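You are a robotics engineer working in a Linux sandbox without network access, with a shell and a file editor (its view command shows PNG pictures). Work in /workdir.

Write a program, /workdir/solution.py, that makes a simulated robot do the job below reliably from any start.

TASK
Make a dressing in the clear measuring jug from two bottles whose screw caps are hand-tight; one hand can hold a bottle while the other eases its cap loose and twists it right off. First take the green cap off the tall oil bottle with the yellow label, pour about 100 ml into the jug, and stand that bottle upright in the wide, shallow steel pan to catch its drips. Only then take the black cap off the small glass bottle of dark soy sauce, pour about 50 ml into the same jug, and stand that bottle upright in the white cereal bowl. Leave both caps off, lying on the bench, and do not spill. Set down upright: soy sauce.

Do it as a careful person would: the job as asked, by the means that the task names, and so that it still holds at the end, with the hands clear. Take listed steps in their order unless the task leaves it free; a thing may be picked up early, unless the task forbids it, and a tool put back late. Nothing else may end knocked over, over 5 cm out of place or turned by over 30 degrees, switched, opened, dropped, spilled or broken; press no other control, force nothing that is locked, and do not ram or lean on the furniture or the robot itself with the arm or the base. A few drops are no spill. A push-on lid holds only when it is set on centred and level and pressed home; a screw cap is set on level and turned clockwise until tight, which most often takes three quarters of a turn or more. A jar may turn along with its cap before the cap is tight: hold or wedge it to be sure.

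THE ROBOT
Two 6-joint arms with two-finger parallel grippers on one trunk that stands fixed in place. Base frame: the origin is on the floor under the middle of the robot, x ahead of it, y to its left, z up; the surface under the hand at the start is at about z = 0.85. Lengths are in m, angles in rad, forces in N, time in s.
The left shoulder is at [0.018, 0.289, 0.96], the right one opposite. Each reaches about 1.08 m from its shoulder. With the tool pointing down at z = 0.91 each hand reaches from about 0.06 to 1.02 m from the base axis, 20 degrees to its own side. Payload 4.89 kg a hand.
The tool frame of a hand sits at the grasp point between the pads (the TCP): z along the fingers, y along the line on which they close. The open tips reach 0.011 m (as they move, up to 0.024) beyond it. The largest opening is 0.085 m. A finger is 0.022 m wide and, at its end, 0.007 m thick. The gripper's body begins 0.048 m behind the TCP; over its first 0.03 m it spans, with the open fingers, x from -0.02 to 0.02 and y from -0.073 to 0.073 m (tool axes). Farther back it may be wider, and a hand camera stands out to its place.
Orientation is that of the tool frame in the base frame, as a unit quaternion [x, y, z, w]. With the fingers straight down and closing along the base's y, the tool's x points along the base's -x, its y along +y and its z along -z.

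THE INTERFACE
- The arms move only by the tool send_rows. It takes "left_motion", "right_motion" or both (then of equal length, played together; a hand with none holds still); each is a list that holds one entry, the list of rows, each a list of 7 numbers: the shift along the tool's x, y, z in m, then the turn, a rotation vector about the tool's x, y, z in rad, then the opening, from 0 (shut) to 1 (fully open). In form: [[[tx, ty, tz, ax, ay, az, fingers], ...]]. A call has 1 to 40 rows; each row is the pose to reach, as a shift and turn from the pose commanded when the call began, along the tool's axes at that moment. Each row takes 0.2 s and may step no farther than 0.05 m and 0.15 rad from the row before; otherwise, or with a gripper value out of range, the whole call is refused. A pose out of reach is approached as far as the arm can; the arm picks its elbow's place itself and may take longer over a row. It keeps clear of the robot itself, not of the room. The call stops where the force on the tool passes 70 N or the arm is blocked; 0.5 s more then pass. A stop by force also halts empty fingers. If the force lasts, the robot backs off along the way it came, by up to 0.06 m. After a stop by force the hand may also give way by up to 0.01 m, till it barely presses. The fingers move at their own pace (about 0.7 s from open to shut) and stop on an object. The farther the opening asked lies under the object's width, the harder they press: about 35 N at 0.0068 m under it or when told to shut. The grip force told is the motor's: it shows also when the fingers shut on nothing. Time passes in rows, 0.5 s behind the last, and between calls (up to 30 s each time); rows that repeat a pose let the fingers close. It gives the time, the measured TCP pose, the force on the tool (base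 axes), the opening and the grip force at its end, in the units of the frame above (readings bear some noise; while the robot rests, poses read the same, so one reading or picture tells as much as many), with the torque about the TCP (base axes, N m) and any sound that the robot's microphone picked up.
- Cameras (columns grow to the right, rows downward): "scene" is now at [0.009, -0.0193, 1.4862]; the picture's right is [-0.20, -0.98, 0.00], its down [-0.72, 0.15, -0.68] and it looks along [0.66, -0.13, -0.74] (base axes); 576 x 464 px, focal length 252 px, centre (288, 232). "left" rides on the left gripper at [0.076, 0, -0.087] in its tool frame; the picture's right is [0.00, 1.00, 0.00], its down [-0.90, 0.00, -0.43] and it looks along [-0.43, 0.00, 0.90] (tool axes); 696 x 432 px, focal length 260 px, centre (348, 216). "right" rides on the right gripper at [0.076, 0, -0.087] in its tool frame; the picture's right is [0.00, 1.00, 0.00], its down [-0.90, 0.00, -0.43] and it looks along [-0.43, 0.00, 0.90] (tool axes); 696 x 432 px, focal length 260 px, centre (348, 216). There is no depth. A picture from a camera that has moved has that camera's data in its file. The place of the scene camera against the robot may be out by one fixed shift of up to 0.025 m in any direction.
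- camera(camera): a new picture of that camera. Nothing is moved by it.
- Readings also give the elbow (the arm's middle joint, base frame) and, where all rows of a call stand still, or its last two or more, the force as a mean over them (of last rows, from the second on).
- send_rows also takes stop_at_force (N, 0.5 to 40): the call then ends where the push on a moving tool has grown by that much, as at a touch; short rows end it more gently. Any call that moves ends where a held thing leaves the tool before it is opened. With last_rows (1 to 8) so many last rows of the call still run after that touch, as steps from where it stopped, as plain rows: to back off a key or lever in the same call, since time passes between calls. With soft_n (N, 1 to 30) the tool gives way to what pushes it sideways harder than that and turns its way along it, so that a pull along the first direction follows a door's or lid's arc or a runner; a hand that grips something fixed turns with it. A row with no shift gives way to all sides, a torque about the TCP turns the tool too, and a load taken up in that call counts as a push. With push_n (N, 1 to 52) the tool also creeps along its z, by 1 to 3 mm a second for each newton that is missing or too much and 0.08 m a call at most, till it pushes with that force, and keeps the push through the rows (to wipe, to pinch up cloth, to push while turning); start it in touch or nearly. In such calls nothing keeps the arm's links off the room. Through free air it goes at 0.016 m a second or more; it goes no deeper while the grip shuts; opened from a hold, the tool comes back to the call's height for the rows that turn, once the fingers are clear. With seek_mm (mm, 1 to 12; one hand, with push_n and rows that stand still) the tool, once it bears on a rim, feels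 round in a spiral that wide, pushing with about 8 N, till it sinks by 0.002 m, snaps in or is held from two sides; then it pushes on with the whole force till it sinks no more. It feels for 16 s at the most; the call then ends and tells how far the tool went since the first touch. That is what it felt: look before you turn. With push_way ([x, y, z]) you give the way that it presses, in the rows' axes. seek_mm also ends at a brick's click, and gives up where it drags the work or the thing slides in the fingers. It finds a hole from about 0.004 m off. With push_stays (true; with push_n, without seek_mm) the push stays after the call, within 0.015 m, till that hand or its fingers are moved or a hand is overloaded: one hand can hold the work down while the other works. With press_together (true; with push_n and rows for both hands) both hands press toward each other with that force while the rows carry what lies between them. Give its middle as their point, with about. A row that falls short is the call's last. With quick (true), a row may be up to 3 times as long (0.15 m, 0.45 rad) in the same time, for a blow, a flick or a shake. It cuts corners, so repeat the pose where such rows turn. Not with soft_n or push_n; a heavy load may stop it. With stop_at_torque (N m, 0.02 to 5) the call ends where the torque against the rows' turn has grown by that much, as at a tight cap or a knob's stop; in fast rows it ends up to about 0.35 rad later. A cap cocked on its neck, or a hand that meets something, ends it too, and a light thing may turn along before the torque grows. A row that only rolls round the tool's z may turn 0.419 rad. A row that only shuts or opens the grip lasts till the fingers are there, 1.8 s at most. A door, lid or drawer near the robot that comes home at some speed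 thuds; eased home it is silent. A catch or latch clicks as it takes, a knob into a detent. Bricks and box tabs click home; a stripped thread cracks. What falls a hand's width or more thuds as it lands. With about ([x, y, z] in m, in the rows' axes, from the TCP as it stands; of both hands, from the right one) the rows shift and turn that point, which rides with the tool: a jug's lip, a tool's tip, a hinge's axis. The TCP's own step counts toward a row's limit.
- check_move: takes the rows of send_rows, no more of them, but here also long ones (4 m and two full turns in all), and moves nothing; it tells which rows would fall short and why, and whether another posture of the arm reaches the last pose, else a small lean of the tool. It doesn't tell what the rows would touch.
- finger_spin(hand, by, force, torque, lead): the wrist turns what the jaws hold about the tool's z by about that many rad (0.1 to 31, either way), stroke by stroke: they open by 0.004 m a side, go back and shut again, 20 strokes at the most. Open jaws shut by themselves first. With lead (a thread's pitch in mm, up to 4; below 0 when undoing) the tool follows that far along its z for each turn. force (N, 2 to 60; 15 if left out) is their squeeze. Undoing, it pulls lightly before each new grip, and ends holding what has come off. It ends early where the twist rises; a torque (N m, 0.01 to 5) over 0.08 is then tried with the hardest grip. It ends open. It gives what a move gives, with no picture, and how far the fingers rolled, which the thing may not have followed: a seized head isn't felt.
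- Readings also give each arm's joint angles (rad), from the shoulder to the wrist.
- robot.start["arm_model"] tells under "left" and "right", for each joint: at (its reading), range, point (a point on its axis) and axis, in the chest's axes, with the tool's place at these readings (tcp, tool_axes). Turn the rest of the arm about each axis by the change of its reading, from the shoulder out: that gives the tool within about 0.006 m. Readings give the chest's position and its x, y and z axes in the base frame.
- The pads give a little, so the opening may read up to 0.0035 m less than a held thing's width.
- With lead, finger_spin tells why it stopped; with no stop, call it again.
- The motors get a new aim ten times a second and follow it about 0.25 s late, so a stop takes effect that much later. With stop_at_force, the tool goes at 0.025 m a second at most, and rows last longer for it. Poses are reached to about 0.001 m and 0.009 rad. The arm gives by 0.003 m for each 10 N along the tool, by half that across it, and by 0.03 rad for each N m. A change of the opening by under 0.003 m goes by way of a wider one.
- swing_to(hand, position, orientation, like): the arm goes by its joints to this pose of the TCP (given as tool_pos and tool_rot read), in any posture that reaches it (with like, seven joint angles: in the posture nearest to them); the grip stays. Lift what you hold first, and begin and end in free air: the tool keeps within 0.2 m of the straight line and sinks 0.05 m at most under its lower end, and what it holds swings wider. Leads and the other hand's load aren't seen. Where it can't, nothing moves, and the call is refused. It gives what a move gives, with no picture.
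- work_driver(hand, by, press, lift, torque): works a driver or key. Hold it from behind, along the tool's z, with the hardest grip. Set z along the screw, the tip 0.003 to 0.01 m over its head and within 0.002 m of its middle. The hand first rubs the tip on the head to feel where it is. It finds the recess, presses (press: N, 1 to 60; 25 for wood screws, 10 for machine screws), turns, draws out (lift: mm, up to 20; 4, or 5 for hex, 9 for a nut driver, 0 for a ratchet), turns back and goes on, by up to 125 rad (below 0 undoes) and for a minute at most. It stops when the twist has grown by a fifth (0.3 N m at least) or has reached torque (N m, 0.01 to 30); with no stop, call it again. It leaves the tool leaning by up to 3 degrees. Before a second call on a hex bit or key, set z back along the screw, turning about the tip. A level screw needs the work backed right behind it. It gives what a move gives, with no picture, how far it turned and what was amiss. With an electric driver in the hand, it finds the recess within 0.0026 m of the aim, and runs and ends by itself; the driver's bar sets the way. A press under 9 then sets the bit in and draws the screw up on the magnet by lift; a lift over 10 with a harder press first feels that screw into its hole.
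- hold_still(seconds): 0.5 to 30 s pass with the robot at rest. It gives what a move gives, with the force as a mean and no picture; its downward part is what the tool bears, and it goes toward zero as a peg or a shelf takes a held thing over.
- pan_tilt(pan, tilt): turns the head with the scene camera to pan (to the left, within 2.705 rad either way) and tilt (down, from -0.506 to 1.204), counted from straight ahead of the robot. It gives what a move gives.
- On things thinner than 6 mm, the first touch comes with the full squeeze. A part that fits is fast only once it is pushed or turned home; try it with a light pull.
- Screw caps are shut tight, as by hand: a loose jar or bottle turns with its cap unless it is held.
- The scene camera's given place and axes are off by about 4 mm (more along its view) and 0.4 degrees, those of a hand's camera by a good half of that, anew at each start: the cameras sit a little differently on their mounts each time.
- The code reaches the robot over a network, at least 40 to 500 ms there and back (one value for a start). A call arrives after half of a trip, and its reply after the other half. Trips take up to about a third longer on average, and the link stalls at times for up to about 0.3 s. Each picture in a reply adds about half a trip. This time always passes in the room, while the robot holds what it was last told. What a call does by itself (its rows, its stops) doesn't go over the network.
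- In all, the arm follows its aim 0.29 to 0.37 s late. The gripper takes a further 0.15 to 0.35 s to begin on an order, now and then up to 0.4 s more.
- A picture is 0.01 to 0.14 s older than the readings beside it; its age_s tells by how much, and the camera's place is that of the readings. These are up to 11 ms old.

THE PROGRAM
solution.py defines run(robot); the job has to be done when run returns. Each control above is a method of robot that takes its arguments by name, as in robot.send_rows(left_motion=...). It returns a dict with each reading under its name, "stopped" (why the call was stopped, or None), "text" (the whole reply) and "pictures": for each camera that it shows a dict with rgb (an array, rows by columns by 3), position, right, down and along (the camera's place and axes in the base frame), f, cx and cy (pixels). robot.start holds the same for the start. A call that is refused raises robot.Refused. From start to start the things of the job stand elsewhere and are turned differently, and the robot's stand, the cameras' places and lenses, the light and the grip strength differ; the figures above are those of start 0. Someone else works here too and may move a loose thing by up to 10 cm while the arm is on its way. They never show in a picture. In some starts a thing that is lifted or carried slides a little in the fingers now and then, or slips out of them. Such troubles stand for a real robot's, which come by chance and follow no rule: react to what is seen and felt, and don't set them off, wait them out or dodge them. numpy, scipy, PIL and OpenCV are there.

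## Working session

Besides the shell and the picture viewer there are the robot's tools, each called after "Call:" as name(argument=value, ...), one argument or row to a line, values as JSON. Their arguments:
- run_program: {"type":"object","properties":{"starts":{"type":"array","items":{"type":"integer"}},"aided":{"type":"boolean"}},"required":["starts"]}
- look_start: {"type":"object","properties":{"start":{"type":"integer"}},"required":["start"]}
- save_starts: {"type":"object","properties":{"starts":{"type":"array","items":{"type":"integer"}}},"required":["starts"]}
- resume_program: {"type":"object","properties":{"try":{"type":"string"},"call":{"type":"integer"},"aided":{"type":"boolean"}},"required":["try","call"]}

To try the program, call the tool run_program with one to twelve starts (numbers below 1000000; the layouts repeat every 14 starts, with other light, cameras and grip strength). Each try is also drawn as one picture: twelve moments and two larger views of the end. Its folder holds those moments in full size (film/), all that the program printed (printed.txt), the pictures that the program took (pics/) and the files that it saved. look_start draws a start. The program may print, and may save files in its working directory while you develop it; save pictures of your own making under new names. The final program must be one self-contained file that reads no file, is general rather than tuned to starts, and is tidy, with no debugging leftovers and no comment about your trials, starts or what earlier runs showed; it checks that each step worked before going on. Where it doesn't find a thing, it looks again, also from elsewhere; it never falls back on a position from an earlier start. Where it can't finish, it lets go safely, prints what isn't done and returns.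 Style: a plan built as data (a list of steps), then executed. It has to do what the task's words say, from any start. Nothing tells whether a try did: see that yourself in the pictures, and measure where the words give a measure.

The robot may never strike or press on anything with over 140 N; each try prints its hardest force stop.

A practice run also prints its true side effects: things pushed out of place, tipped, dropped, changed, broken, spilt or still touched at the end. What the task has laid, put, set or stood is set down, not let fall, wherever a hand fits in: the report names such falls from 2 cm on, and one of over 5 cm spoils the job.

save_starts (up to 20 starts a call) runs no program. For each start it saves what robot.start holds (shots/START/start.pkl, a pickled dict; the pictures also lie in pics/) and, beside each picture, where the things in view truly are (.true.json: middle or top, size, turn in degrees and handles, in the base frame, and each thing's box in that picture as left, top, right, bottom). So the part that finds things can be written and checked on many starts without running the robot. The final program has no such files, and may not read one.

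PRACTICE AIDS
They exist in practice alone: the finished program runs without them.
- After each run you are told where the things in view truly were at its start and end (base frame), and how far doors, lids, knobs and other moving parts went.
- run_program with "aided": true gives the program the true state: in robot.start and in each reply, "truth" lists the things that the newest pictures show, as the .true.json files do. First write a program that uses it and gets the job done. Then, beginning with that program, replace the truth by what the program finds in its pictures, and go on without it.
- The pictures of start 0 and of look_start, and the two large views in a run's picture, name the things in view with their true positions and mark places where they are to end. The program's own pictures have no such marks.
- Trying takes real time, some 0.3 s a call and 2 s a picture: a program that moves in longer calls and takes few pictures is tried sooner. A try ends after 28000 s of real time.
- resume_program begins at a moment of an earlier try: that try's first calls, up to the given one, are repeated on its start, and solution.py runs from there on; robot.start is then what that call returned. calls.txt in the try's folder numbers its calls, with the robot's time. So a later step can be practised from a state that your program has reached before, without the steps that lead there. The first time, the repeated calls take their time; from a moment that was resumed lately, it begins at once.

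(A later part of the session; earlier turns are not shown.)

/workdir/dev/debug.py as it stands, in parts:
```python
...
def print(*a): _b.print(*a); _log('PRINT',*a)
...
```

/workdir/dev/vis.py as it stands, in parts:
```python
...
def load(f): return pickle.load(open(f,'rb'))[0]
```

View /workdir/runs/013_start38/film.png

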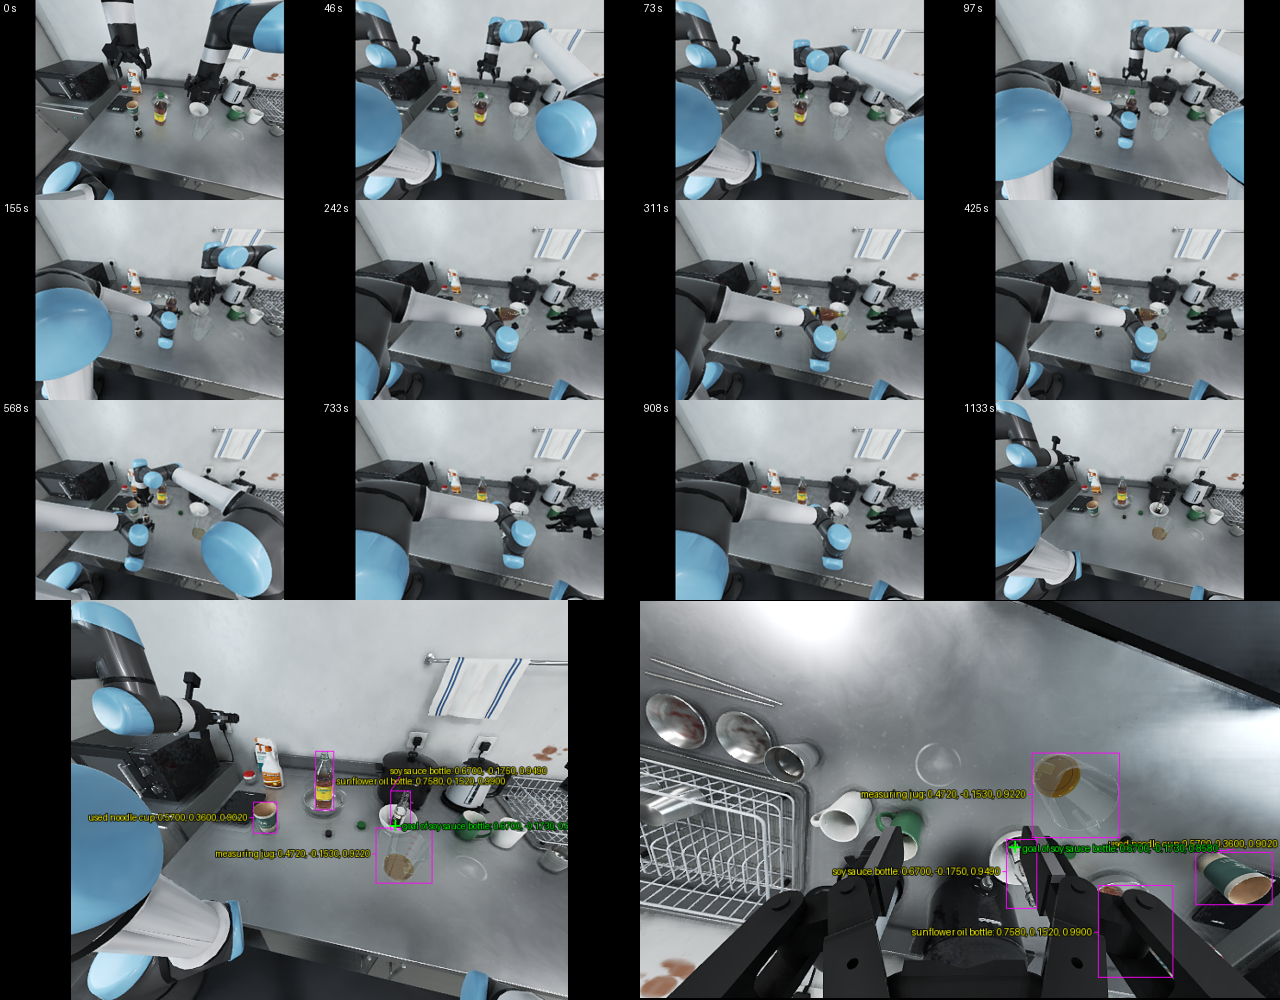

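```bash
cd /workdir; awk '/STEP stand the soy/,0' runs/013_start38/log.txt | cut -c1-200; echo ======; awk '/STEP take the black/,/dose/' runs/013_start26/log.txt | cut -c1-200
```

```text
1083.6 #287 STEP stand the soy sauce bottle in the bowl
1083.6 #287    route right [ 0.42 -0.4   1.28] 1 top 1.28 room 0.081 0.0s
1086.5 #288    dish -66 room 0.017
1086.5 #289    sag -2
1088.7 #291    sag -2
1088.7 #291    dish -66 room 0.017
1088.7 #291    route left [ 0.666 -0.169  1.04 ] 2 top 1.04 room 0.034 0.1s
1094.4 #292    route right [ 0.667 -0.374  1.191] 1 top 1.19 room 0.119 0.0s
1098.0 #294    locate bowl 1 [ 0.67  -0.175] 0.62 err [ 0. -2.] 0.5s
1098.0 #295    sag -3
1112.3 #298    stop send_rows left [0.6697, -0.1745, 0.9421] [0.0, -0.5, 1.5] 0.0449 stopped in row 12 (left hand): TOUCH 
1112.3 #298    down soy [ 0.67  -0.175  0.858] slide -0
1112.3 #298    route right [ 0.67  -0.379  1.191] 1 top 1.19 room 0.121 0.0s
1113.7 #300    locate bowl 1 [ 0.671 -0.172] 0.42 err [1. 1.] 0.4s
1116.2 #301    fingers left 0.085 0.0848 0.1 [0.1, 0.0, 0.1]
1118.6 #302    route left [0.58 0.44 1.3 ] 1 top 1.30 room 0.024 0.0s
1123.5 #303    route right [ 0.718 -0.147  1.143] 1 top 1.14 room 0.047 0.0s
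1126.9 #305    locate open soy 1 [ 0.667 -0.177] 0.77 err [-2.8 -2. ] 0.4s
1126.9 #305 STEP take the hands away
1126.9 #305    route left [0.58 0.44 1.3 ] 1 top 1.30 room 0.173 0.0s
1129.0 #306    route right [ 0.42 -0.4   1.28] 1 top 1.28 room 0.070 0.0s
1132.5 #307 PRINT the dressing is made
1132.5 #307 END
======
 555.0 #143 STEP take the black cap off the soy sauce bottle
 555.0 #143    route left [0.58 0.44 1.3 ] 1 top 1.30 room 0.173 0.0s
 557.5 #144    route right [0.388 0.182 1.143] 1 top 1.14 room 0.076 0.0s
 561.4 #146    locate soy 1 [0.342 0.155] 1.17 err [ 0. -2.] 0.7s
 561.4 #146    route right [0.342 0.155 1.1  ] 1 top 1.10 room 0.047 0.0s
 567.6 #148    locate soy 1 [0.343 0.157] 0.57 err [0.5 0. ] 0.6s
 567.6 #148    route right [0.342 0.155 1.1  ] 1 top 1.10 room 0.046 0.0s
 575.9 #151    locate soy 1 [0.342 0.155] 0.65 err [-0.5 -2. ] 0.6s
 575.9 #151    route left [0.427 0.17  0.953] 3 top 1.18 room 0.034 0.2s
 575.9 #151    spot [0.51  0.17  0.862] 0 lean 0 1.3s
 575.9 #151    route right [0.342 0.156 1.083] 1 top 1.08 room 0.032 0.0s
 585.6 #154    fingers right 0 0.0272 37.7 [-1.0, 0.1, 0.7]
 585.6 #155    inhand right soy [-0.  0. 86.] tilt 0 model 0 gap 0.0272 z 1.028
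 587.5 #156    route right [0.509 0.171 1.04 ] 1 top 1.04 room 0.115 0.0s
 593.1 #159    stop send_rows right [0.5088, 0.1704, 1.0281] [-0.3, 1.1, -2.0] 0.0272 stopped in row 8 (right hand): TOUCH 
 593.1 #159    down soy [0.51 0.17 0.85] slide 0
 593.1 #159    route left [0.427 0.17  0.953] 2 top 1.14 room 0.042 0.3s
 605.2 #163    fingers left 0 0.0441 37.4 [-1.0, 2.0, 0.8]
 605.2 #164    inhand left soy [ 6.  0. -1.] tilt 0 model 0 gap 0.0441 z 0.936
 605.2 #164    inhand right soy [-0. -0. 86.] tilt 0 model 0 gap 0.0272 z 1.028
 607.2 #165    fingers right 0.061 0.0622 0.1 [1.1, -0.5, 0.6]
 609.5 #166    route right [0.51  0.17  1.095] 1 top 1.09 room 0.032 0.0s
 616.4 #169    fingers right 0 0.0272 37.6 [-0.2, 0.1, -0.3]
 616.4 #170    inhand left soy [ 6. -0. -1.] tilt 0 model 0 gap 0.0441 z 0.936
 616.4 #170    inhand right soy [-1.  0. 98.] tilt 0 model 0 gap 0.0272 z 1.040
 640.1 #171    stop finger_spin right [0.51, 0.1703, 1.0481] [0.4, 0.2, 0.0] 0.0272 it has come off its thread and is still held -6.458
 640.1 #172    inhand left soy [ 6. -0. -1.] tilt 0 model 0 gap 0.0441 z 0.936
 640.1 #172    inhand right soycap [-0.  0. 13.] tilt 0 model 0 gap 0.0272 z 1.048
 642.4 #173 STEP lay the black cap on the bench
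 642.4 #173   > set_aside
 642.4 #173    route right [0.6   0.225 0.902] 2 top 1.10 room 0.015 0.1s
 651.7 #175    stop send_rows right [0.6005, 0.2259, 0.8741] [0.6, 0.0, 1.2] 0.0267 stopped in row 17 (right hand): TOUCH 
 651.7 #175    down soy cap [0.601 0.226 0.85 ] slide 2
 653.4 #176    fingers right 0.061 0.0608 0.1 [0.9, 0.2, -0.2]
 655.5 #177    route right [0.628 0.178 1.124] 3 top 1.12 room 0.031 0.1s
 666.1 #180    locate soy cap 1 [0.599 0.224] 0.85 err [ 0.5 -1.5] 0.2s
 666.1 #180 STEP pour 50 ml of soy sauce into the jug
 666.1 #180    route right [ 0.528 -0.104  1.116] 1 top 1.12 room 0.084 0.0s
 670.7 #182    locate jug 1 [ 0.481 -0.131] 0.66 err [1.  1.5] 0.5s
 670.7 #182    handle 272 err 2
 670.7 #183    sag -0
 674.8 #185    inhand left soy [-15.   0.   7.] tilt 1 model 0 gap 0.0441 z 0.960
 674.8 #185    sag 23
 674.8 #185    route right [ 0.42 -0.4   1.28] 1 top 1.28 room 0.112 0.0s
 678.9 #186   > set_aside
 680.4 #187    route left [0.5   0.175 0.989] 1 top 0.99 room 0.070 0.0s
 687.5 #189    stop send_rows left [0.5011, 0.1754, 0.9589] [0.4, 0.2, 0.1] 0.0441 stopped in row 17 (left hand): TOUCH 
 687.5 #189    down soy [0.502 0.175 0.85 ] slide 23
 689.7 #190    fingers left 0.085 0.0852 0.0 [-0.3, -1.0, 1.1]
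 693.9 #192    fingers left 0 0.0439 37.7 [-1.1, 0.7, -0.1]
 693.9 #193    inhand left soy [ 6. -0.  1.] tilt 0 model 0 gap 0.0439 z 0.935
 693.9 #194    sag -0
 696.5 #196    inhand left soy [-13.  -0.  16.] tilt 1 model 0 gap 0.0442 z 0.959
 696.5 #196    sag 17
 696.5 #196    route right [ 0.42 -0.4   1.28] 1 top 1.28 room 0.170 0.0s
 698.5 #197   > set_aside
 700.1 #198    route left [0.5   0.174 0.982] 1 top 0.98 room 0.070 0.0s
 706.4 #200    stop send_rows left [0.4996, 0.1744, 0.9579] [0.9, 0.2, -0.4] 0.0442 stopped in row 15 (left hand): TOUCH 
 706.4 #200    down soy [0.5   0.175 0.85 ] slide 23
 708.0 #201    fingers left 0.085 0.0854 0.1 [0.7, -0.3, 0.3]
 712.2 #203    fingers left 0 0.0443 37.3 [1.0, 0.5, -0.7]
 712.2 #204    inhand left soy [ 9. -0. 10.] tilt 0 model 0 gap 0.0443 z 0.935
 712.2 #205    sag -1
 714.8 #207    sag -2
 714.8 #207    route right [ 0.481 -0.244  1.086] 1 top 1.09 room 0.077 0.0s
 721.0 #209    locate jug 1 [ 0.48  -0.131] 0.49 err [0.  1.5] 0.5s
 721.0 #209    route left [ 0.636 -0.074  1.007] 1 top 1.01 room 0.032 0.0s
 726.4 #211    sag -2
 726.4 #211    route right [ 0.48  -0.244  1.086] 1 top 1.09 room 0.077 0.0s
 729.1 #213    inhand left soy [ 7.  0. 12.] tilt 3 model 0 gap 0.0443 z 1.008
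 729.1 #213    locate jug 1 [ 0.48  -0.132] 0.54 err [0.  0.5] 0.4s
 735.9 #214    route right [ 0.48  -0.245  1.086] 1 top 1.09 room 0.077 0.0s
 737.9 #216    locate jug 1 [ 0.48  -0.132] 0.52 err [0.  0.5] 0.4s
 770.3 #218    dose 77.00 30s 1.80 -> 0.0
```

```bash
cd /workdir; for d in runs/013_start*; do echo "== $d"; grep -E "  sag|  down|dish " $d/log.txt | awk '{$1="";$2=""; print}' | tr '\n' ';' | sed 's/  */ /g' | cut -c1-900; echo; done
```

```text
== runs/013_start26
 down oil [0.6 0.021 0.85 ] slide 0; down oil cap [ 0.351 -0.001 0.85 ] slide 1; sag -2; sag -3; sag -3; dish -6 room 0.055; sag 5; sag 4; dish -6 room 0.053; sag 3; down oil [0.929 0.189 0.854] slide 8; down soy [0.51 0.17 0.85] slide 0; down soy cap [0.601 0.226 0.85 ] slide 2; sag -0; sag 23; down soy [0.502 0.175 0.85 ] slide 23; sag -0; sag 17; down soy [0.5 0.175 0.85 ] slide 23; sag -1; sag -2; sag -2; dish -87 room 0.021; sag -2; sag -2; dish -87 room 0.021; sag -2; down soy [ 0.644 -0.205 0.858] slide 2;

== runs/013_start27
 down oil [0.48 0.051 0.85 ] slide 0; down oil cap [ 0.625 -0. 0.85 ] slide 1; sag -1; sag -1; sag -0; dish -27 room 0.047; sag -1; sag -0; dish -27 room 0.047; sag -0; down oil [0.906 0.056 0.854] slide -0; down soy [0.51 0.232 0.85 ] slide -0; down soy cap [0.624 0.227 0.85 ] slide 2; sag 1; sag 1; sag -0; dish -81 room 0.021; sag -0; sag -0; dish -81 room 0.021; sag -0; down soy [ 0.646 -0.285 0.858] slide -0;

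== runs/013_start28
 down oil [ 0.57 -0.071 0.85 ] slide -0; down oil cap [ 0.5 -0.451 0.85 ] slide 1; sag -1; sag -1; sag -1; dish 24 room 0.032; sag 1; sag 1; dish 24 room 0.032; sag 2; down oil [0.777 0.051 0.854] slide 0; down soy cap [0.65 0.174 0.85 ] slide 2; sag 2; sag 2; sag 2; dish -69 room 0.026; sag 1; sag 2; dish -69 room 0.026; sag 2; down soy [ 0.639 -0.258 0.858] slide 0;

== runs/013_start29
 down oil [ 0.66 -0.01 0.85] slide 0; down oil cap [ 0.35 -0.2 0.85] slide 1; sag 4; sag 3; sag -1; dish -9 room 0.053; sag 5; sag 8; dish -12 room 0.050; sag 9; down oil [0.939 0.113 0.854] slide 4; down soy [0.51 0.17 0.85] slide 0; down soy cap [0.626 0.15 0.85 ] slide 2; sag 4; sag 4; sag 3; dish -63 room 0.046; sag 1; sag 2; dish -63 room 0.046; sag 2; down soy [ 0.684 -0.269 0.858] slide -0;

== runs/013_start30
 down oil [0.6 0.021 0.85 ] slide 0; down oil cap [ 0.45 -0.15 0.85] slide 2; sag 1; sag -0; sag 3; dish -12 room 0.052; sag 2; sag 2; dish -12 room 0.052; sag 3; down oil [0.782 0.066 0.854] slide 0; down soy [0.51 0.17 0.85] slide 0; down soy cap [0.626 0.15 0.85 ] slide 2; sag 2; sag 3; sag 3; dish -45 room 0.075; sag 3; sag 3; dish -45 room 0.075; sag 3; down soy [ 0.638 -0.157 0.858] slide 0;

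== runs/013_start31
 down oil [0.538 0.019 0.85 ] slide 0; down oil cap [ 0.651 -0.074 0.85 ] slide 1; sag 1; sag 2; sag -0; dish 3 room 0.061; sag 9; sag 7; dish -18 room 0.048; sag 9; down oil [0.725 0.073 0.854] slide 7; down soy [ 0.422 -0.01 0.85 ] slide -0; down soy cap [0.526 0. 0.85 ] slide 2; sag 3; sag 3; sag 3; dish -45 room 0.041; sag 3; sag 3; dish -45 room 0.041; sag 4; down soy [ 0.663 -0.247 0.858] slide 0;

== runs/013_start32
 down oil cap [ 0.625 -0.1 0.85 ] slide 1; sag 2; sag 21; sag 21; dish -0 room 0.050; sag 21; sag 21; dish -0 room 0.050; dish 3 room 0.055; sag 21; sag 21; dish 3 room 0.055; sag 21; down oil [0.884 0.244 0.854] slide 19; down soy [0.511 0.23 0.85 ] slide 0; down soy cap [0.627 0.199 0.85 ] slide 2; sag 4; sag 4; sag 4; dish -66 room 0.019; sag 3; sag 4; dish -66 room 0.019; sag 3; down soy [ 0.719 -0.273 0.858] slide 0;

== runs/013_start33
 down oil [0.57 0.019 0.85 ] slide 0; down oil cap [ 0.5 -0.451 0.85 ] slide 1; sag 2; sag 1; sag 2; dish 18 room 0.060; sag 2; sag 2; dish 18 room 0.060; dish -36 room 0.048; sag 2; sag 3; dish -36 room 0.048; sag 2; down oil [0.713 0.18 0.854] slide -0; down soy [0.51 0.23 0.85] slide -0; down soy cap [0.55 0.075 0.85 ] slide 2; sag 2; sag 3; sag 2; dish -54 room 0.017; sag 2; sag 2; dish -54 room 0.017; sag 3; down soy [ 0.661 -0.177 0.858] slide -0;

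== runs/013_start34
 down oil [0.538 0.051 0.85 ] slide 0; down oil cap [ 0.35 -0.051 0.85 ] slide 1; sag -2; sag -2; sag -2; dish 3 room 0.058; sag -3; sag -3; dish 3 room 0.058; sag 7; dish 3 room 0.059; sag 7; sag 7; dish 3 room 0.059; sag 7; down oil [0.91 0.218 0.854] slide 8; down soy [0.51 0.231 0.85 ] slide 0; down soy cap [0.626 0.225 0.85 ] slide 2; sag -0; sag -1; sag -1; dish -63 room 0.051; sag 3; sag 2; dish -63 room 0.051; sag 3; down soy [ 0.679 -0.055 0.858] slide 2;

== runs/013_start35
 down oil [0.602 0.049 0.85 ] slide 0; down oil cap [ 0.65 -0.125 0.85 ] slide 1; sag 1; sag 2; sag 1; dish 9 room 0.054; sag 7; sag 7; dish -9 room 0.049; sag 9; down oil [0.794 0.139 0.854] slide 6; down soy [0.51 0.139 0.85 ] slide 0; down soy cap [0.601 0.2 0.85 ] slide 2; sag 4; sag 4; sag 4; dish -69 room 0.010; down soy [ 0.6 -0.05 0.85] slide 0; down soy [ 0.719 -0.262 0.858] slide 0;

== runs/013_start36
 down oil [0.63 0.05 0.85] slide 0; down oil cap [ 0.349 -0.15 0.85 ] slide 1; sag -0; sag 2; sag 2; dish 45 room 0.043; sag 11; sag 10; dish 45 room 0.046; sag 21; dish 45 room 0.045; sag 21; sag 21; dish 45 room 0.045; sag 21; down oil [0.939 0.314 0.854] slide 20; down soy [0.511 0.231 0.85 ] slide 0; down soy cap [0.625 0.225 0.85 ] slide 2; sag 3; sag 3; sag 2; dish -63 room 0.048; sag 2; sag 3; dish -63 room 0.048; sag 4; down soy [ 0.722 -0.118 0.858] slide 0;

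== runs/013_start38
 down oil [0.569 0.051 0.85 ] slide 0; down oil cap [ 0.649 -0.05 0.85 ] slide 24; sag -4; sag -4; sag -4; dish 12 room 0.053; sag -4; sag -3; dish 12 room 0.053; sag -4; down oil [0.756 0.151 0.854] slide -0; down soy [0.51 0.231 0.85 ] slide 0; down soy cap [0.576 0.1 0.85 ] slide 2; sag -2; sag -2; sag -2; dish -66 room 0.017; sag -2; sag -2; dish -66 room 0.017; sag -3; down soy [ 0.67 -0.175 0.858] slide -0;
```

```bash
cd /workdir; python3 - <<'E'
import pickle,glob,numpy as np
for d in sorted(glob.glob('runs/013_start*')):
    last={}
    for f in sorted(glob.glob(d+'/v*.pkl')):
        T=pickle.load(open(f,'rb'))[2]
        for k in('bowl','pan','jug','cup'):
            if k in T:
                if k in last and (np.linalg.norm(last[k][0]-T[k][0])>0.0012): print(d,f[-7:-4],k,last[k],T[k])
                last[k]=T[k]
E
awk '/STEP take the green/,/dose/' runs/013_start38/log.txt | cut -c1-200
```

```text
runs/013_start38 051 bowl (array([ 0.67 , -0.17 ,  0.858]), -90.0, None, 22) (array([ 0.67 , -0.173,  0.858]), -90.0, None, 51)
  40.9 #13 STEP take the green cap off the oil bottle
  40.9 #13    route left [0.58 0.44 1.3 ] 1 top 1.30 room 0.173 0.0s
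  42.3 #14    route right [0.567 0.095 1.198] 1 top 1.20 room 0.066 0.0s
  45.9 #16    locate oil 1 [0.521 0.122] 0.54 err [-1.5  1. ] 0.4s
  45.9 #16    route right [0.521 0.122 1.19 ] 1 top 1.19 room 0.046 0.0s
  53.5 #19    locate oil 1 [0.522 0.119] 0.51 err [ 0.  -2.5] 0.4s
  53.5 #19    route right [0.521 0.122 1.19 ] 1 top 1.19 room 0.045 0.0s
  61.5 #22    locate oil 1 [0.521 0.122] 0.54 err [-1.  1.] 0.3s
  61.5 #22    flats 79 err 6
  61.5 #22    route left [0.485 0.05  0.974] 2 top 1.04 room 0.019 0.1s
  61.5 #22    spot [0.57  0.05  0.862] 0 lean 0 1.1s
  61.5 #22    route right [0.522 0.12  1.173] 1 top 1.17 room 0.031 0.0s
  72.8 #25    fingers right 0 0.0355 47.7 [-0.2, 0.0, 1.0]
  72.8 #26    inhand right oil [ -1.   0. 132.] tilt 0 model 0 gap 0.0355 z 1.118
  74.6 #27    route right [0.57 0.05 1.13] 1 top 1.13 room 0.063 0.0s
  79.2 #30    stop send_rows right [0.5701, 0.0508, 1.1184] [-0.3, 1.0, -8.5] 0.0355 stopped in row 8 (right hand): TOUCH 
  79.2 #30    down oil [0.569 0.051 0.85 ] slide 0
  79.2 #30    route left [0.484 0.051 0.974] 2 top 1.04 room 0.020 0.1s
  90.6 #34    fingers left 0 0.0747 49.0 [0.3, 0.8, 1.1]
  90.6 #35    inhand left oil [19. -1.  1.] tilt 0 model 0 gap 0.0747 z 0.968
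  90.6 #35    inhand right oil [ -1.  -0. 132.] tilt 0 model 0 gap 0.0355 z 1.119
  92.4 #36    fingers right 0.07 0.0695 0.1 [-0.3, -0.2, -0.8]
  94.3 #37    route right [0.569 0.051 1.185] 1 top 1.18 room 0.030 0.0s
 102.0 #40    fingers right 0 0.0364 49.1 [-0.4, 1.1, 0.7]
 102.0 #41    inhand left oil [19.  0.  1.] tilt 0 model 0 gap 0.0747 z 0.968
 102.0 #41    inhand right oil [ -2.   0. 143.] tilt 0 model 0 gap 0.0364 z 1.130
 126.1 #42    stop finger_spin right [0.5703, 0.0516, 1.1382] [-0.1, 0.4, -0.7] 0.0364 it has come off its thread and is still held -6.283
 126.1 #43    inhand left oil [19. -1.  0.] tilt 0 model 0 gap 0.0747 z 0.968
 126.1 #43    inhand right oilcap [ 1. -0. 13.] tilt 0 model 0 gap 0.0364 z 1.138
 128.2 #44 STEP lay the green cap on the bench
 128.2 #44   > set_aside
 128.2 #44    route right [ 0.65  -0.05   0.902] 3 top 1.16 room 0.007 0.2s
 136.1 #46    stop send_rows right [0.6493, -0.0499, 0.8957] [0.1, 1.1, 0.0] 0.0364 stopped in row 5 (right hand): TOUCH 
 136.1 #46    down oil cap [ 0.649 -0.05   0.85 ] slide 24
 137.7 #47    fingers right 0.07 0.0703 0.1 [-0.3, -0.6, 0.8]
 139.8 #48    route right [ 0.704 -0.05   1.124] 3 top 1.12 room 0.021 0.1s
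 148.3 #51    locate oil cap 1 [ 0.642 -0.054] 0.00 err [ -6.2 -21.6] 0.2s
 148.3 #51    route right [ 0.584 -0.088  1.118] 1 top 1.12 room 0.054 0.0s
 151.3 #53    locate oil cap 2 [ 0.645 -0.034] 0.75 err [-2.7 -1.6] 0.3s
 151.3 #53 STEP pour 100 ml of oil into the jug
 151.3 #53    route right [ 0.508 -0.136  1.116] 1 top 1.12 room 0.070 0.0s
 154.3 #55    locate jug 1 [ 0.461 -0.165] 0.73 err [-3.  -2.4] 0.6s
 154.3 #55    handle 51 err 1
 154.3 #56    sag -4
 157.5 #58    sag -4
 157.5 #58    route right [ 0.404 -0.263  1.086] 1 top 1.09 room 0.062 0.0s
 163.6 #60    locate jug 1 [ 0.458 -0.168] 0.50 err [-6.  -5.4] 0.6s
 163.6 #60    route left [0.461 0.037 1.01 ] 1 top 1.01 room 0.055 0.0s
 166.9 #62    sag -4
 166.9 #62    route right [ 0.401 -0.266  1.086] 1 top 1.09 room 0.062 0.0s
 169.3 #64    locate jug 1 [ 0.459 -0.167] 0.47 err [-5.  -4.4] 0.5s
 175.6 #65    route right [ 0.402 -0.265  1.086] 1 top 1.09 room 0.062 0.0s
 177.4 #67    locate jug 1 [ 0.459 -0.167] 0.50 err [-5.  -4.4] 0.5s
 210.0 #69    dose 68.00 30s 8.71 -> 0.0
```

```bash
cd /workdir; for d in runs/013_start*; do echo "== $d"; grep -E "inhand" $d/log.txt | sed 's/  */ /g; s/inhand //; s/ gap.*//; s/ tilt/ t/; s/ model/ m/' | awk '{k=$3" "$4" "$5$6$7$8; if(k!=p[$3]) print; p[$3]=k}' | cut -d' ' -f2- | tr '\n' ';' | cut -c1-1500; echo; done
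```

```text
== runs/013_start26
71.5 #25 right oil [ -1. 0. 132.] t 0 m 0;89.2 #34 left oil [19. 0. 1.] t 0 m 0;89.2 #34 right oil [ -1. -0. 132.] t 0 m 0;100.8 #40 left oil [19. -1. 1.] t 0 m 0;100.8 #40 right oil [ -2. 0. 143.] t 0 m 0;125.4 #42 left oil [18. -0. 1.] t 0 m 0;125.4 #42 right oilcap [-0. 0. 13.] t 0 m 0;517.6 #128 left oil [11. -0. -0.] t 1 m 0;585.6 #155 right soy [-0. 0. 86.] t 0 m 0;605.2 #164 left soy [ 6. 0. -1.] t 0 m 0;605.2 #164 right soy [-0. -0. 86.] t 0 m 0;616.4 #170 left soy [ 6. -0. -1.] t 0 m 0;616.4 #170 right soy [-1. 0. 98.] t 0 m 0;640.1 #172 right soycap [-0. 0. 13.] t 0 m 0;674.8 #185 left soy [-15. 0. 7.] t 1 m 0;693.9 #193 left soy [ 6. -0. 1.] t 0 m 0;696.5 #196 left soy [-13. -0. 16.] t 1 m 0;712.2 #204 left soy [ 9. -0. 10.] t 0 m 0;729.1 #213 left soy [ 7. 0. 12.] t 3 m 0;

== runs/013_start27
72.3 #25 right oil [ -0. -1. 132.] t 0 m 0;91.1 #34 left oil [17. 0. -2.] t 0 m 0;91.1 #34 right oil [ 0. -0. 132.] t 0 m 0;103.8 #40 left oil [16. 1. -3.] t 0 m 0;103.8 #40 right oil [ -1. -1. 145.] t 0 m 0;127.9 #42 left oil [16. -0. -3.] t 0 m 0;127.9 #42 right oilcap [-1. 0. 14.] t 1 m 0;579.6 #165 right soy [-2. 0. 86.] t 0 m 0;596.7 #174 left soy [ 6. -0. -1.] t 0 m 0;596.7 #174 right soy [-2. 1. 86.] t 0 m 0;606.5 #180 left soy [ 7. -0. -1.] t 0 m 0;606.5 #180 right soy [-1. -0. 98.] t 0 m 0;629.7 #182 right soycap [ 1. -0. 13.] t 0 m 0;

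== runs/013_start28
70.8 #25 right oil [ -0. 0. 132.] t 0 m 0;88.9 #34 left oil [18. 0. -2.] t 0 m 0;88.9 #34 right oil [ -0. -0. 131.] t 0 m 0;100.3 #40 left oil [18. -0. -1.] t 0 m 0;100.3 #40 right oil [ -2. 0. 144.] t 0 m 0;124.7 #42 left oil [17. 0. -2.] t 0 m 0;124.7 #42 right oilcap [ 0. 0. 15.] t 0 m 0;605.1 #170 right soy [-0. -1. 86.] t 0 m 0;617.0 #175 left soy [ 8. -0. -1.] t 0 m 0;617.0 #175 right soy [-0. -0. 86.] t 0 m 0;627.9 #181 right soy [-1. 0. 97.] t 0 m 0;651.8 #183 left soy [ 8. -0. -2.] t 0 m 0;651.8 #183 right soycap [ 0. 0. 12.] t 0 m 0;

== runs/013_start29
74.9 #24 right oil [ 1. 1. 132.] t 0 m 0;96.1 #33 left oil [20. 0. -0.] t 0 m 0;96.1 #33 right oil [ 1. 0. 131.] t 0 m 0;108.5 #39 left oil [20. 1. 0.] t 0 m 0;108.5 #39 right oil [ -1. -1. 144.] t 0 m 0;133.0 #41 left oil [19. -0. -0.] t 0 m 0;133.0 #41 right oilcap [-1. 0. 13.] t 0 m 0;187.0 #62 left oil [15. 0. -0.] t 68 m 68;582.8 #154 right soy [ 0. 0. 87.] t 0 m 0;602.6 #163 left soy [ 6. 0. -2.] t 0 m 0;602.6 #163 right soy [ 1. -0. 86.] t 0 m 0;614.1 #169 left soy [ 6. -0. -2.] t 0 m 0;614.1 #169 right soy [ 2. 0. 98.] t 0 m 0;638.6 #171 left soy [ 6. -1. -2.] t 0 m 0;638.6 #171 right soycap [ 1. 0. 13.] t 1 m 0;#273 left soy [ 6. 0. -4.] t 3 m 0;

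== runs/013_start30
71.2 #26 right oil [ -1. 0. 132.] t 0 m 0;89.4 #35 left oil [18. 0. 1.] t 0 m 0;89.4 #35 right oil [ -2. 0. 131.] t 0 m 0;99.6 #41 right oil [ -2. -0. 145.] t 0 m 0;123.8 #43 left oil [17. -0. 1.] t 0 m 0;123.8 #43 right oilcap [-1. 0. 16.] t 0 m 0;583.3 #165 right soy [-1. 0. 86.] t 0 m 0;603.4 #174 left soy [ 8. -0. -0.] t 0 m 0;603.4 #174 right soy [-1. 0. 87.] t 0 m 0;613.7 #180 left soy [ 7. 0. -0.] t 0 m 0;613.7 #180 right soy [-1. 0. 98.] t 0 m 0;636.8 #182 left soy [ 8. -0. -0.] t 0 m 0;636.8 #182 right soycap [ 0. -0. 12.] t 0 m 0;

== runs/013_start31
71.1 #25 right oil [ 1. -1. 132.] t 0 m 0;88.4 #34 left oil [21. 1. -3.] t 0 m 0;88.4 #34 right oil [ 1. -0. 132.] t 0 m 0;100.5 #40 left oil [21. -0. -3.] t 0 m 0;100.5 #40 right oil [ 0. 0. 143.] t 0 m 0;124.7 #42 left oil [21. 0. -2.] t 0 m 0;124.7 #42 right oilcap [-0. -0. 12.] t 0 m 0;522.1 #140 left oil [13. 0. -2.] t 0 m 0;599.3 #168 right soy [-1. 1. 87.] t 0 m 0;618.0 #177 left soy [ 7. 0. -1.] t 0 m 0;634.6 #184 left soy [ 6. 0. -1.] t 0 m 0;634.6 #184 right soy [ -0. -0. 100.] t 0 m 0;658.5 #186 left soy [ 7. 0. -1.] t 0 m 0;658.5 #186 right soycap [-1. -0. 13.] t 0 m 0;

== runs/013_start32
68.2 #25 right oil [ -1. 1. 132.] t 0 m 0;79.3 #30 left oil [19. 0. 0.] t 0 m 0;79.3 #30 right oil [ -1. 0. 132.] t 0 m 0;90.3 #36 right oil [ 0. -1. 143.] t 0 m 0;114.5 #38 left oil [18. 0. 0.] t 0 m 0;114.5 #38 right oilcap [-0. 0. 13.] t 0 m 0;144.3 #51 left oil [-1. 0. 2.] t 0 m 0;573.4 #164 right soy [19. 0. 83.] t 0 m 0;592.0 #173 left soy [ 6. -1. -1.] t 0 m 0;592.0 #173 right soy [19. 1. 82.] t 0 m 0;602.4 #179 right soy [ 2. 0. 99.] t 0 m 0;626.3 #181 right soycap [ 1. 1. 14.] t 0 m 0;

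== runs/013_start33
70.6 #25 right oil [ -2. 0. 131.] t 0 m 0;88.8 #34 left oil [18. -0. 0.] t 0 m 0;88.8 #34 right oil [ -2. 0. 132.] t 0 m 1;100.0 #40 left oil [18. 0. -0.] t 0 m 0;100.0 #40 right oil [ -2. -1. 144.] t 0 m 0;123.8 #42 right oilcap [-0. 0. 13.] t 0 m 0;612.2 #168 right soy [-3. -1. 86.] t 1 m 0;631.2 #177 left soy [ 9. -0. 3.] t 1 m 0;642.1 #183 left soy [9. 0. 3.] t 1 m 0;642.1 #183 right soy [-3. -1. 99.] t 1 m 0;666.0 #185 right soycap [ 1. 0. 13.] t 0 m 0;

== runs/013_start34
74.3 #25 right oil [ -3. 0. 132.] t 0 m 0;92.6 #34 left oil [19. 0. 1.] t 0 m 0;92.6 #34 right oil [ -2. 0. 132.] t 0 m 0;105.7 #40 right oil [ -2. 1. 143.] t 0 m 0;130.3 #42 left oil [19. 0. 2.] t 0 m 0;130.3 #42 right oilcap [-1. -0. 11.] t 1 m 0;500.1 #128 left oil [10. 0. 1.] t 1 m 0;578.1 #160 right soy [20. 0. 84.] t 0 m 0;598.5 #169 left soy [ 5. -0. 0.] t 1 m 0;598.5 #169 right soy [19. 1. 84.] t 1 m 0;609.3 #175 right soy [-1. 0. 98.] t 0 m 0;633.5 #177 left soy [5. 0. 0.] t 0 m 0;633.5 #177 right soycap [ 0. 0. 12.] t 0 m 0;694.2 #199 left soy [ 1. 0. -1.] t 77 m 77;#290 left soy [ 2. -0. -4.] t 2 m 0;

== runs/013_start35
71.9 #25 right oil [ -2. 1. 132.] t 0 m 0;89.4 #34 left oil [19. -0. 1.] t 0 m 0;89.4 #34 right oil [ -3. -0. 132.] t 0 m 0;101.2 #40 left oil [19. 0. 1.] t 0 m 0;101.2 #40 right oil [ -1. 1. 143.] t 0 m 0;126.4 #42 left oil [19. -0. 0.] t 0 m 0;126.4 #42 right oilcap [-0. -0. 13.] t 0 m 0;521.4 #138 left oil [13. -0. 0.] t 1 m 0;589.7 #167 right soy [ 0. 1. 86.] t 0 m 0;608.5 #176 left soy [ 7. -0. -1.] t 0 m 0;608.5 #176 right soy [ 0. 0. 86.] t 0 m 0;619.9 #182 left soy [ 7. -1. -1.] t 0 m 0;619.9 #182 right soy [-0. 1. 98.] t 0 m 0;643.9 #184 left soy [ 7. -0. -1.] t 0 m 0;643.9 #184 right soycap [-1. 1. 12.] t 1 m 0;#285 left soy [ 7. -0. -0.]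 t 0 m 0;#285 right soy [ 1. -0. 94.] t 0 m 0;

== runs/013_start36
83.2 #26 right oil [ 30. -0. 127.] t 0 m 0;103.4 #35 left oil [18. -0. 1.] t 0 m 0;103.4 #35 right oil [ 30. 0. 127.] t 0 m 0;116.3 #41 right oil [ 0. 0. 144.] t 0 m 0;141.1 #43 left oil [17. 0. 1.] t 0 m 0;141.1 #43 right oilcap [ 0. -0. 13.] t 1 m 0;503.9 #126 left oil [ 8. -0. -1.] t 1 m 0;518.5 #131 left oil [-2. -0. -2.] t 1 m 0;590.2 #162 right soy [ 1. -1. 86.] t 0 m 0;609.0 #171 left soy [ 7. -1. -1.] t 0 m 0;609.0 #171 right soy [ 1. 0. 86.] t 0 m 0;619.8 #177 left soy [ 7. -0. -1.] t 0 m 0;619.8 #177 right soy [ 0. 0. 98.] t 0 m 0;644.0 #179 right soycap [-1. 0. 12.] t 0 m 0;

== runs/013_start38
72.8 #26 right oil [ -1. 0. 132.] t 0 m 0;90.6 #35 left oil [19. -1. 1.] t 0 m 0;90.6 #35 right oil [ -1. -0. 132.] t 0 m 0;102.0 #41 left oil [19. 0. 1.] t 0 m 0;102.0 #41 right oil [ -2. 0. 143.] t 0 m 0;126.1 #43 left oil [19. -1. 0.] t 0 m 0;126.1 #43 right oilcap [ 1. -0. 13.] t 0 m 0;555.5 #157 right soy [-1. 0. 87.] t 0 m 0;574.7 #166 left soy [8. 0. 0.] t 0 m 0;574.7 #166 right soy [-1. -1. 87.] t 0 m 0;585.0 #172 right soy [-2. -1. 98.] t 0 m 0;608.6 #174 right soycap [-0. -0. 13.] t 0 m 0;
```

```bash
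cd /workdir; for d in runs/013_start*; do grep -E "route" $d/log.txt | awk -v d=${d: -2} '{for(i=1;i<=NF;i++) if($i=="room" && $(i+1)<0.016) print d, $0}'; done | cut -c1-120; echo; for d in runs/013_start*; do grep -E "locate" $d/log.txt | sed 's/\[/ /g; s/\]/ /g' | awk -v d=${d: -2} '{for(i=1;i<=NF;i++) if($i=="err"){ e=sqrt($(i+1)^2+$(i+2)^2); if(e>7.5 || $(i-1)<0.42) print d,$0}}'; done | sed 's/  */ /g' | cut -c1-120; ls /tmp/js.py /tmp/mc.py; cat /tmp/js.py
```

```text
26  127.7 #43    route right [0.35  0.    0.902] 2 top 1.16 room 0.008 0.1s
26  642.4 #173    route right [0.6   0.225 0.902] 2 top 1.10 room 0.015 0.1s
27  130.0 #43    route right [0.625 0.    0.902] 3 top 1.17 room 0.007 0.1s
27  631.6 #183    route right [0.625 0.225 0.902] 2 top 1.07 room 0.008 0.2s
28  126.9 #43    route right [ 0.5   -0.45   0.902] 4 top 1.20 room 0.007 0.2s
28  654.0 #184    route right [0.65  0.175 0.902] 3 top 1.07 room 0.005 0.1s
29  135.5 #42    route right [ 0.35  -0.2    0.902] 3 top 1.17 room 0.008 0.9s
29  641.2 #172    route right [0.625 0.15  0.902] 2 top 1.07 room 0.010 0.2s
30  125.8 #44    route right [ 0.45  -0.15   0.902] 2 top 1.13 room 0.003 0.2s
30  639.0 #183    route right [0.625 0.15  0.902] 2 top 1.05 room 0.007 0.1s
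31  126.9 #43    route right [ 0.65  -0.075  0.902] 3 top 1.16 room 0.006 0.3s
31  660.6 #187    route right [0.525 0.    0.902] 2 top 1.06 room 0.009 0.1s
32  116.5 #39    route right [ 0.625 -0.1    0.902] 2 top 1.13 room 0.004 0.1s
32  579.8 #168    route left [0.429 0.215 0.953] 3 top 1.14 room 0.015 0.4s
32  628.4 #182    route right [0.625 0.2   0.902] 2 top 1.09 room 0.012 0.1s
33  125.9 #43    route right [ 0.5   -0.45   0.902] 4 top 1.20 room 0.007 0.2s
33  668.1 #186    route right [0.55  0.075 0.902] 2 top 1.07 room 0.009 0.2s
34  132.6 #43    route right [ 0.35  -0.05   0.902] 2 top 1.12 room 0.002 0.2s
34  635.8 #178    route right [0.625 0.225 0.902] 2 top 1.07 room 0.008 0.2s
35  128.6 #43    route right [ 0.65  -0.125  0.902] 4 top 1.17 room 0.009 0.9s
35  646.2 #185    route right [0.6   0.2   0.902] 2 top 1.08 room 0.010 0.2s
36  143.4 #44    route right [ 0.35  -0.15   0.902] 3 top 1.13 room 0.006 0.5s
36  646.3 #180    route right [0.625 0.225 0.902] 2 top 1.09 room 0.012 0.1s
38  128.2 #44    route right [ 0.65  -0.05   0.902] 3 top 1.16 room 0.007 0.2s
38  610.8 #175    route right [0.575 0.1   0.902] 2 top 1.10 room 0.015 0.1s

27 17.5 #12 locate oil 6 0.488 0.088 0.41 err 0. 0.5 3.5s
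28 708.9 #204 locate jug 1 0.466 -0.244 0.41 err -2.5 3.6 0.5s
28 1154.7 #316 locate bowl 1 0.643 -0.253 0.59 err 1. 8. 0.5s
29 21.4 #12 locate soy 6 0.449 0.172 0.41 err -0.5 0.5 4.9s
30 155.9 #57 locate jug 1 0.515 -0.362 0.51 err -7.6 -3.5 0.4s
30 163.9 #61 locate jug 1 0.515 -0.362 0.53 err -7.6 -3.5 0.6s
30 171.7 #64 locate jug 1 0.514 -0.362 0.54 err -8.6 -3.5 0.6s
30 526.9 #143 locate pan 1 0.782 0.065 0.49 err 1. -8. 0.5s
30 541.9 #149 locate pan 1 0.788 0.064 0.41 err 7. -9. 0.8s
30 657.4 #189 locate soy cap 1 0.685 0.083 0.21 err 59.4 -65.1 0.3s
30 660.2 #191 locate soy cap 2 0.684 0.082 0.19 err 58.4 -65.6 0.2s
30 1115.7 #311 locate bowl 1 0.634 -0.15 0.31 err -1. 2. 0.4s
30 1118.4 #313 locate bowl 2 0.636 -0.153 0.40 err 1. -1. 0.5s
31 547.9 #151 locate pan 1 0.721 0.077 0.40 err -1. -2. 0.6s
32 17.9 #12 locate pan 6 0.876 0.233 0.46 err -5. -7. 3.2s
32 1059.6 #293 locate bowl 1 0.716 -0.273 0.39 err -3. 4. 0.5s
33 539.1 #136 locate pan 1 0.725 0.178 0.59 err 5. -10. 0.5s
33 542.0 #138 locate pan 2 0.724 0.178 0.51 err 4. -10. 0.5s
33 555.7 #144 locate pan 1 0.713 0.18 0.51 err -7. -8. 0.7s
33 569.8 #150 locate pan 1 0.712 0.189 0.53 err -8. 1. 0.5s
34 515.2 #136 locate pan 1 0.911 0.218 0.58 err -9. -9. 0.5s
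35 19.4 #12 locate pan 6 0.795 0.142 0.47 err -3. 7. 3.3s
35 170.1 #60 locate jug 1 0.514 -0.193 0.40 err 6.5 -0.9 0.5s
35 177.8 #63 locate jug 1 0.514 -0.193 0.41 err 6.5 -0.9 0.5s
35 562.5 #156 locate soy 1 0.334 0.162 -0.00 err -12.5 12.5 0.5s
35 665.8 #191 locate soy cap 1 0.585 0.192 0.00 err -14.8 -9.3 0.2s
35 669.5 #193 locate soy cap 2 0.6 0.19 0.57 err 0.2 -11.3 0.2s
35 681.8 #200 locate jug 1 0.514 -0.185 0.51 err 6.5 7.1 0.5s
35 698.4 #207 locate jug 1 0.514 -0.186 0.51 err 6.5 6.1 0.5s
36 691.5 #197 locate jug 1 0.531 -0.182 0.41 err 3.1 -1.7 0.3s
36 699.2 #199 locate jug 1 0.532 -0.179 0.41 err 4.1 1.3 0.4s
36 1061.5 #280 locate open soy 1 0.723 -0.118 0.41 err 1.7 -1.1 0.4s
38 18.8 #12 locate pan 6 0.747 0.154 0.46 err -10. -1. 3.2s
38 148.3 #51 locate oil cap 1 0.642 -0.054 0.00 err -6.2 -21.6 0.2s
38 163.6 #60 locate jug 1 0.458 -0.168 0.50 err -6. -5.4 0.6s
/tmp/js.py
/tmp/mc.py
import sys; sys.path.insert(0,'/workdir/dev')
import glob,pickle,re,numpy as np,vis,cv2
from PIL import Image
ims=[]
for d in sorted(glob.glob('/workdir/runs/012_*')):
    L=open(d+'/log.txt').read(); pours=[(int(m[1]),int(m[2])) for m in re.finditer(r'#(\d+) PRINT poured about (\d+)',L)]
    best={}
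    for f in sorted(glob.glob(d+'/h[0-9]*.pkl')):
        n=int(f[-7:-4]); k=sum(n>a for a,_ in pours); p,name,seat,T,P,gap=pickle.load(open(f,'rb'))
        if not k or (P@seat)[2,2]<.9: continue
        c=T['jug'][0][:2]; e=np.array([*c,.865])-p['position']; uv=vis.proj(p,[*c,.865]); sl=np.degrees(np.arctan2(np.hypot(*e[:2]),-e[2]))
        if e@p['along']>0 and (25<uv[0]<280 or 416<uv[0]<670) and uv[1]<285 and sl>best.get(k,[0])[0]: best[k]=(sl,n,p,c,np.linalg.norm(e))
    for k,(sl,n,p,c,dist) in best.items():
        print(d[-2:],k,n,'slant %.0f dist %.2f'%(sl,dist),pours)
        e=np.array([*c,0])-p['position']*np.array([1,1,0]); e/=np.linalg.norm(e)
        im=vis.sideview(p,c-e[:2]*.049,(-.07,.07),(-.02,.1),.00035); cv2.putText(im,f'{d[-2:]} {k}',(300,20),0,.6,(255,255,0)); ims.append(im)
while len(ims)%4: ims.append(ims[0]*0)
Image.fromarray(np.vstack([np.hstack(ims[i:i+4]) for i in range(0,len(ims),4)])).save('/workdir/m.png')
```

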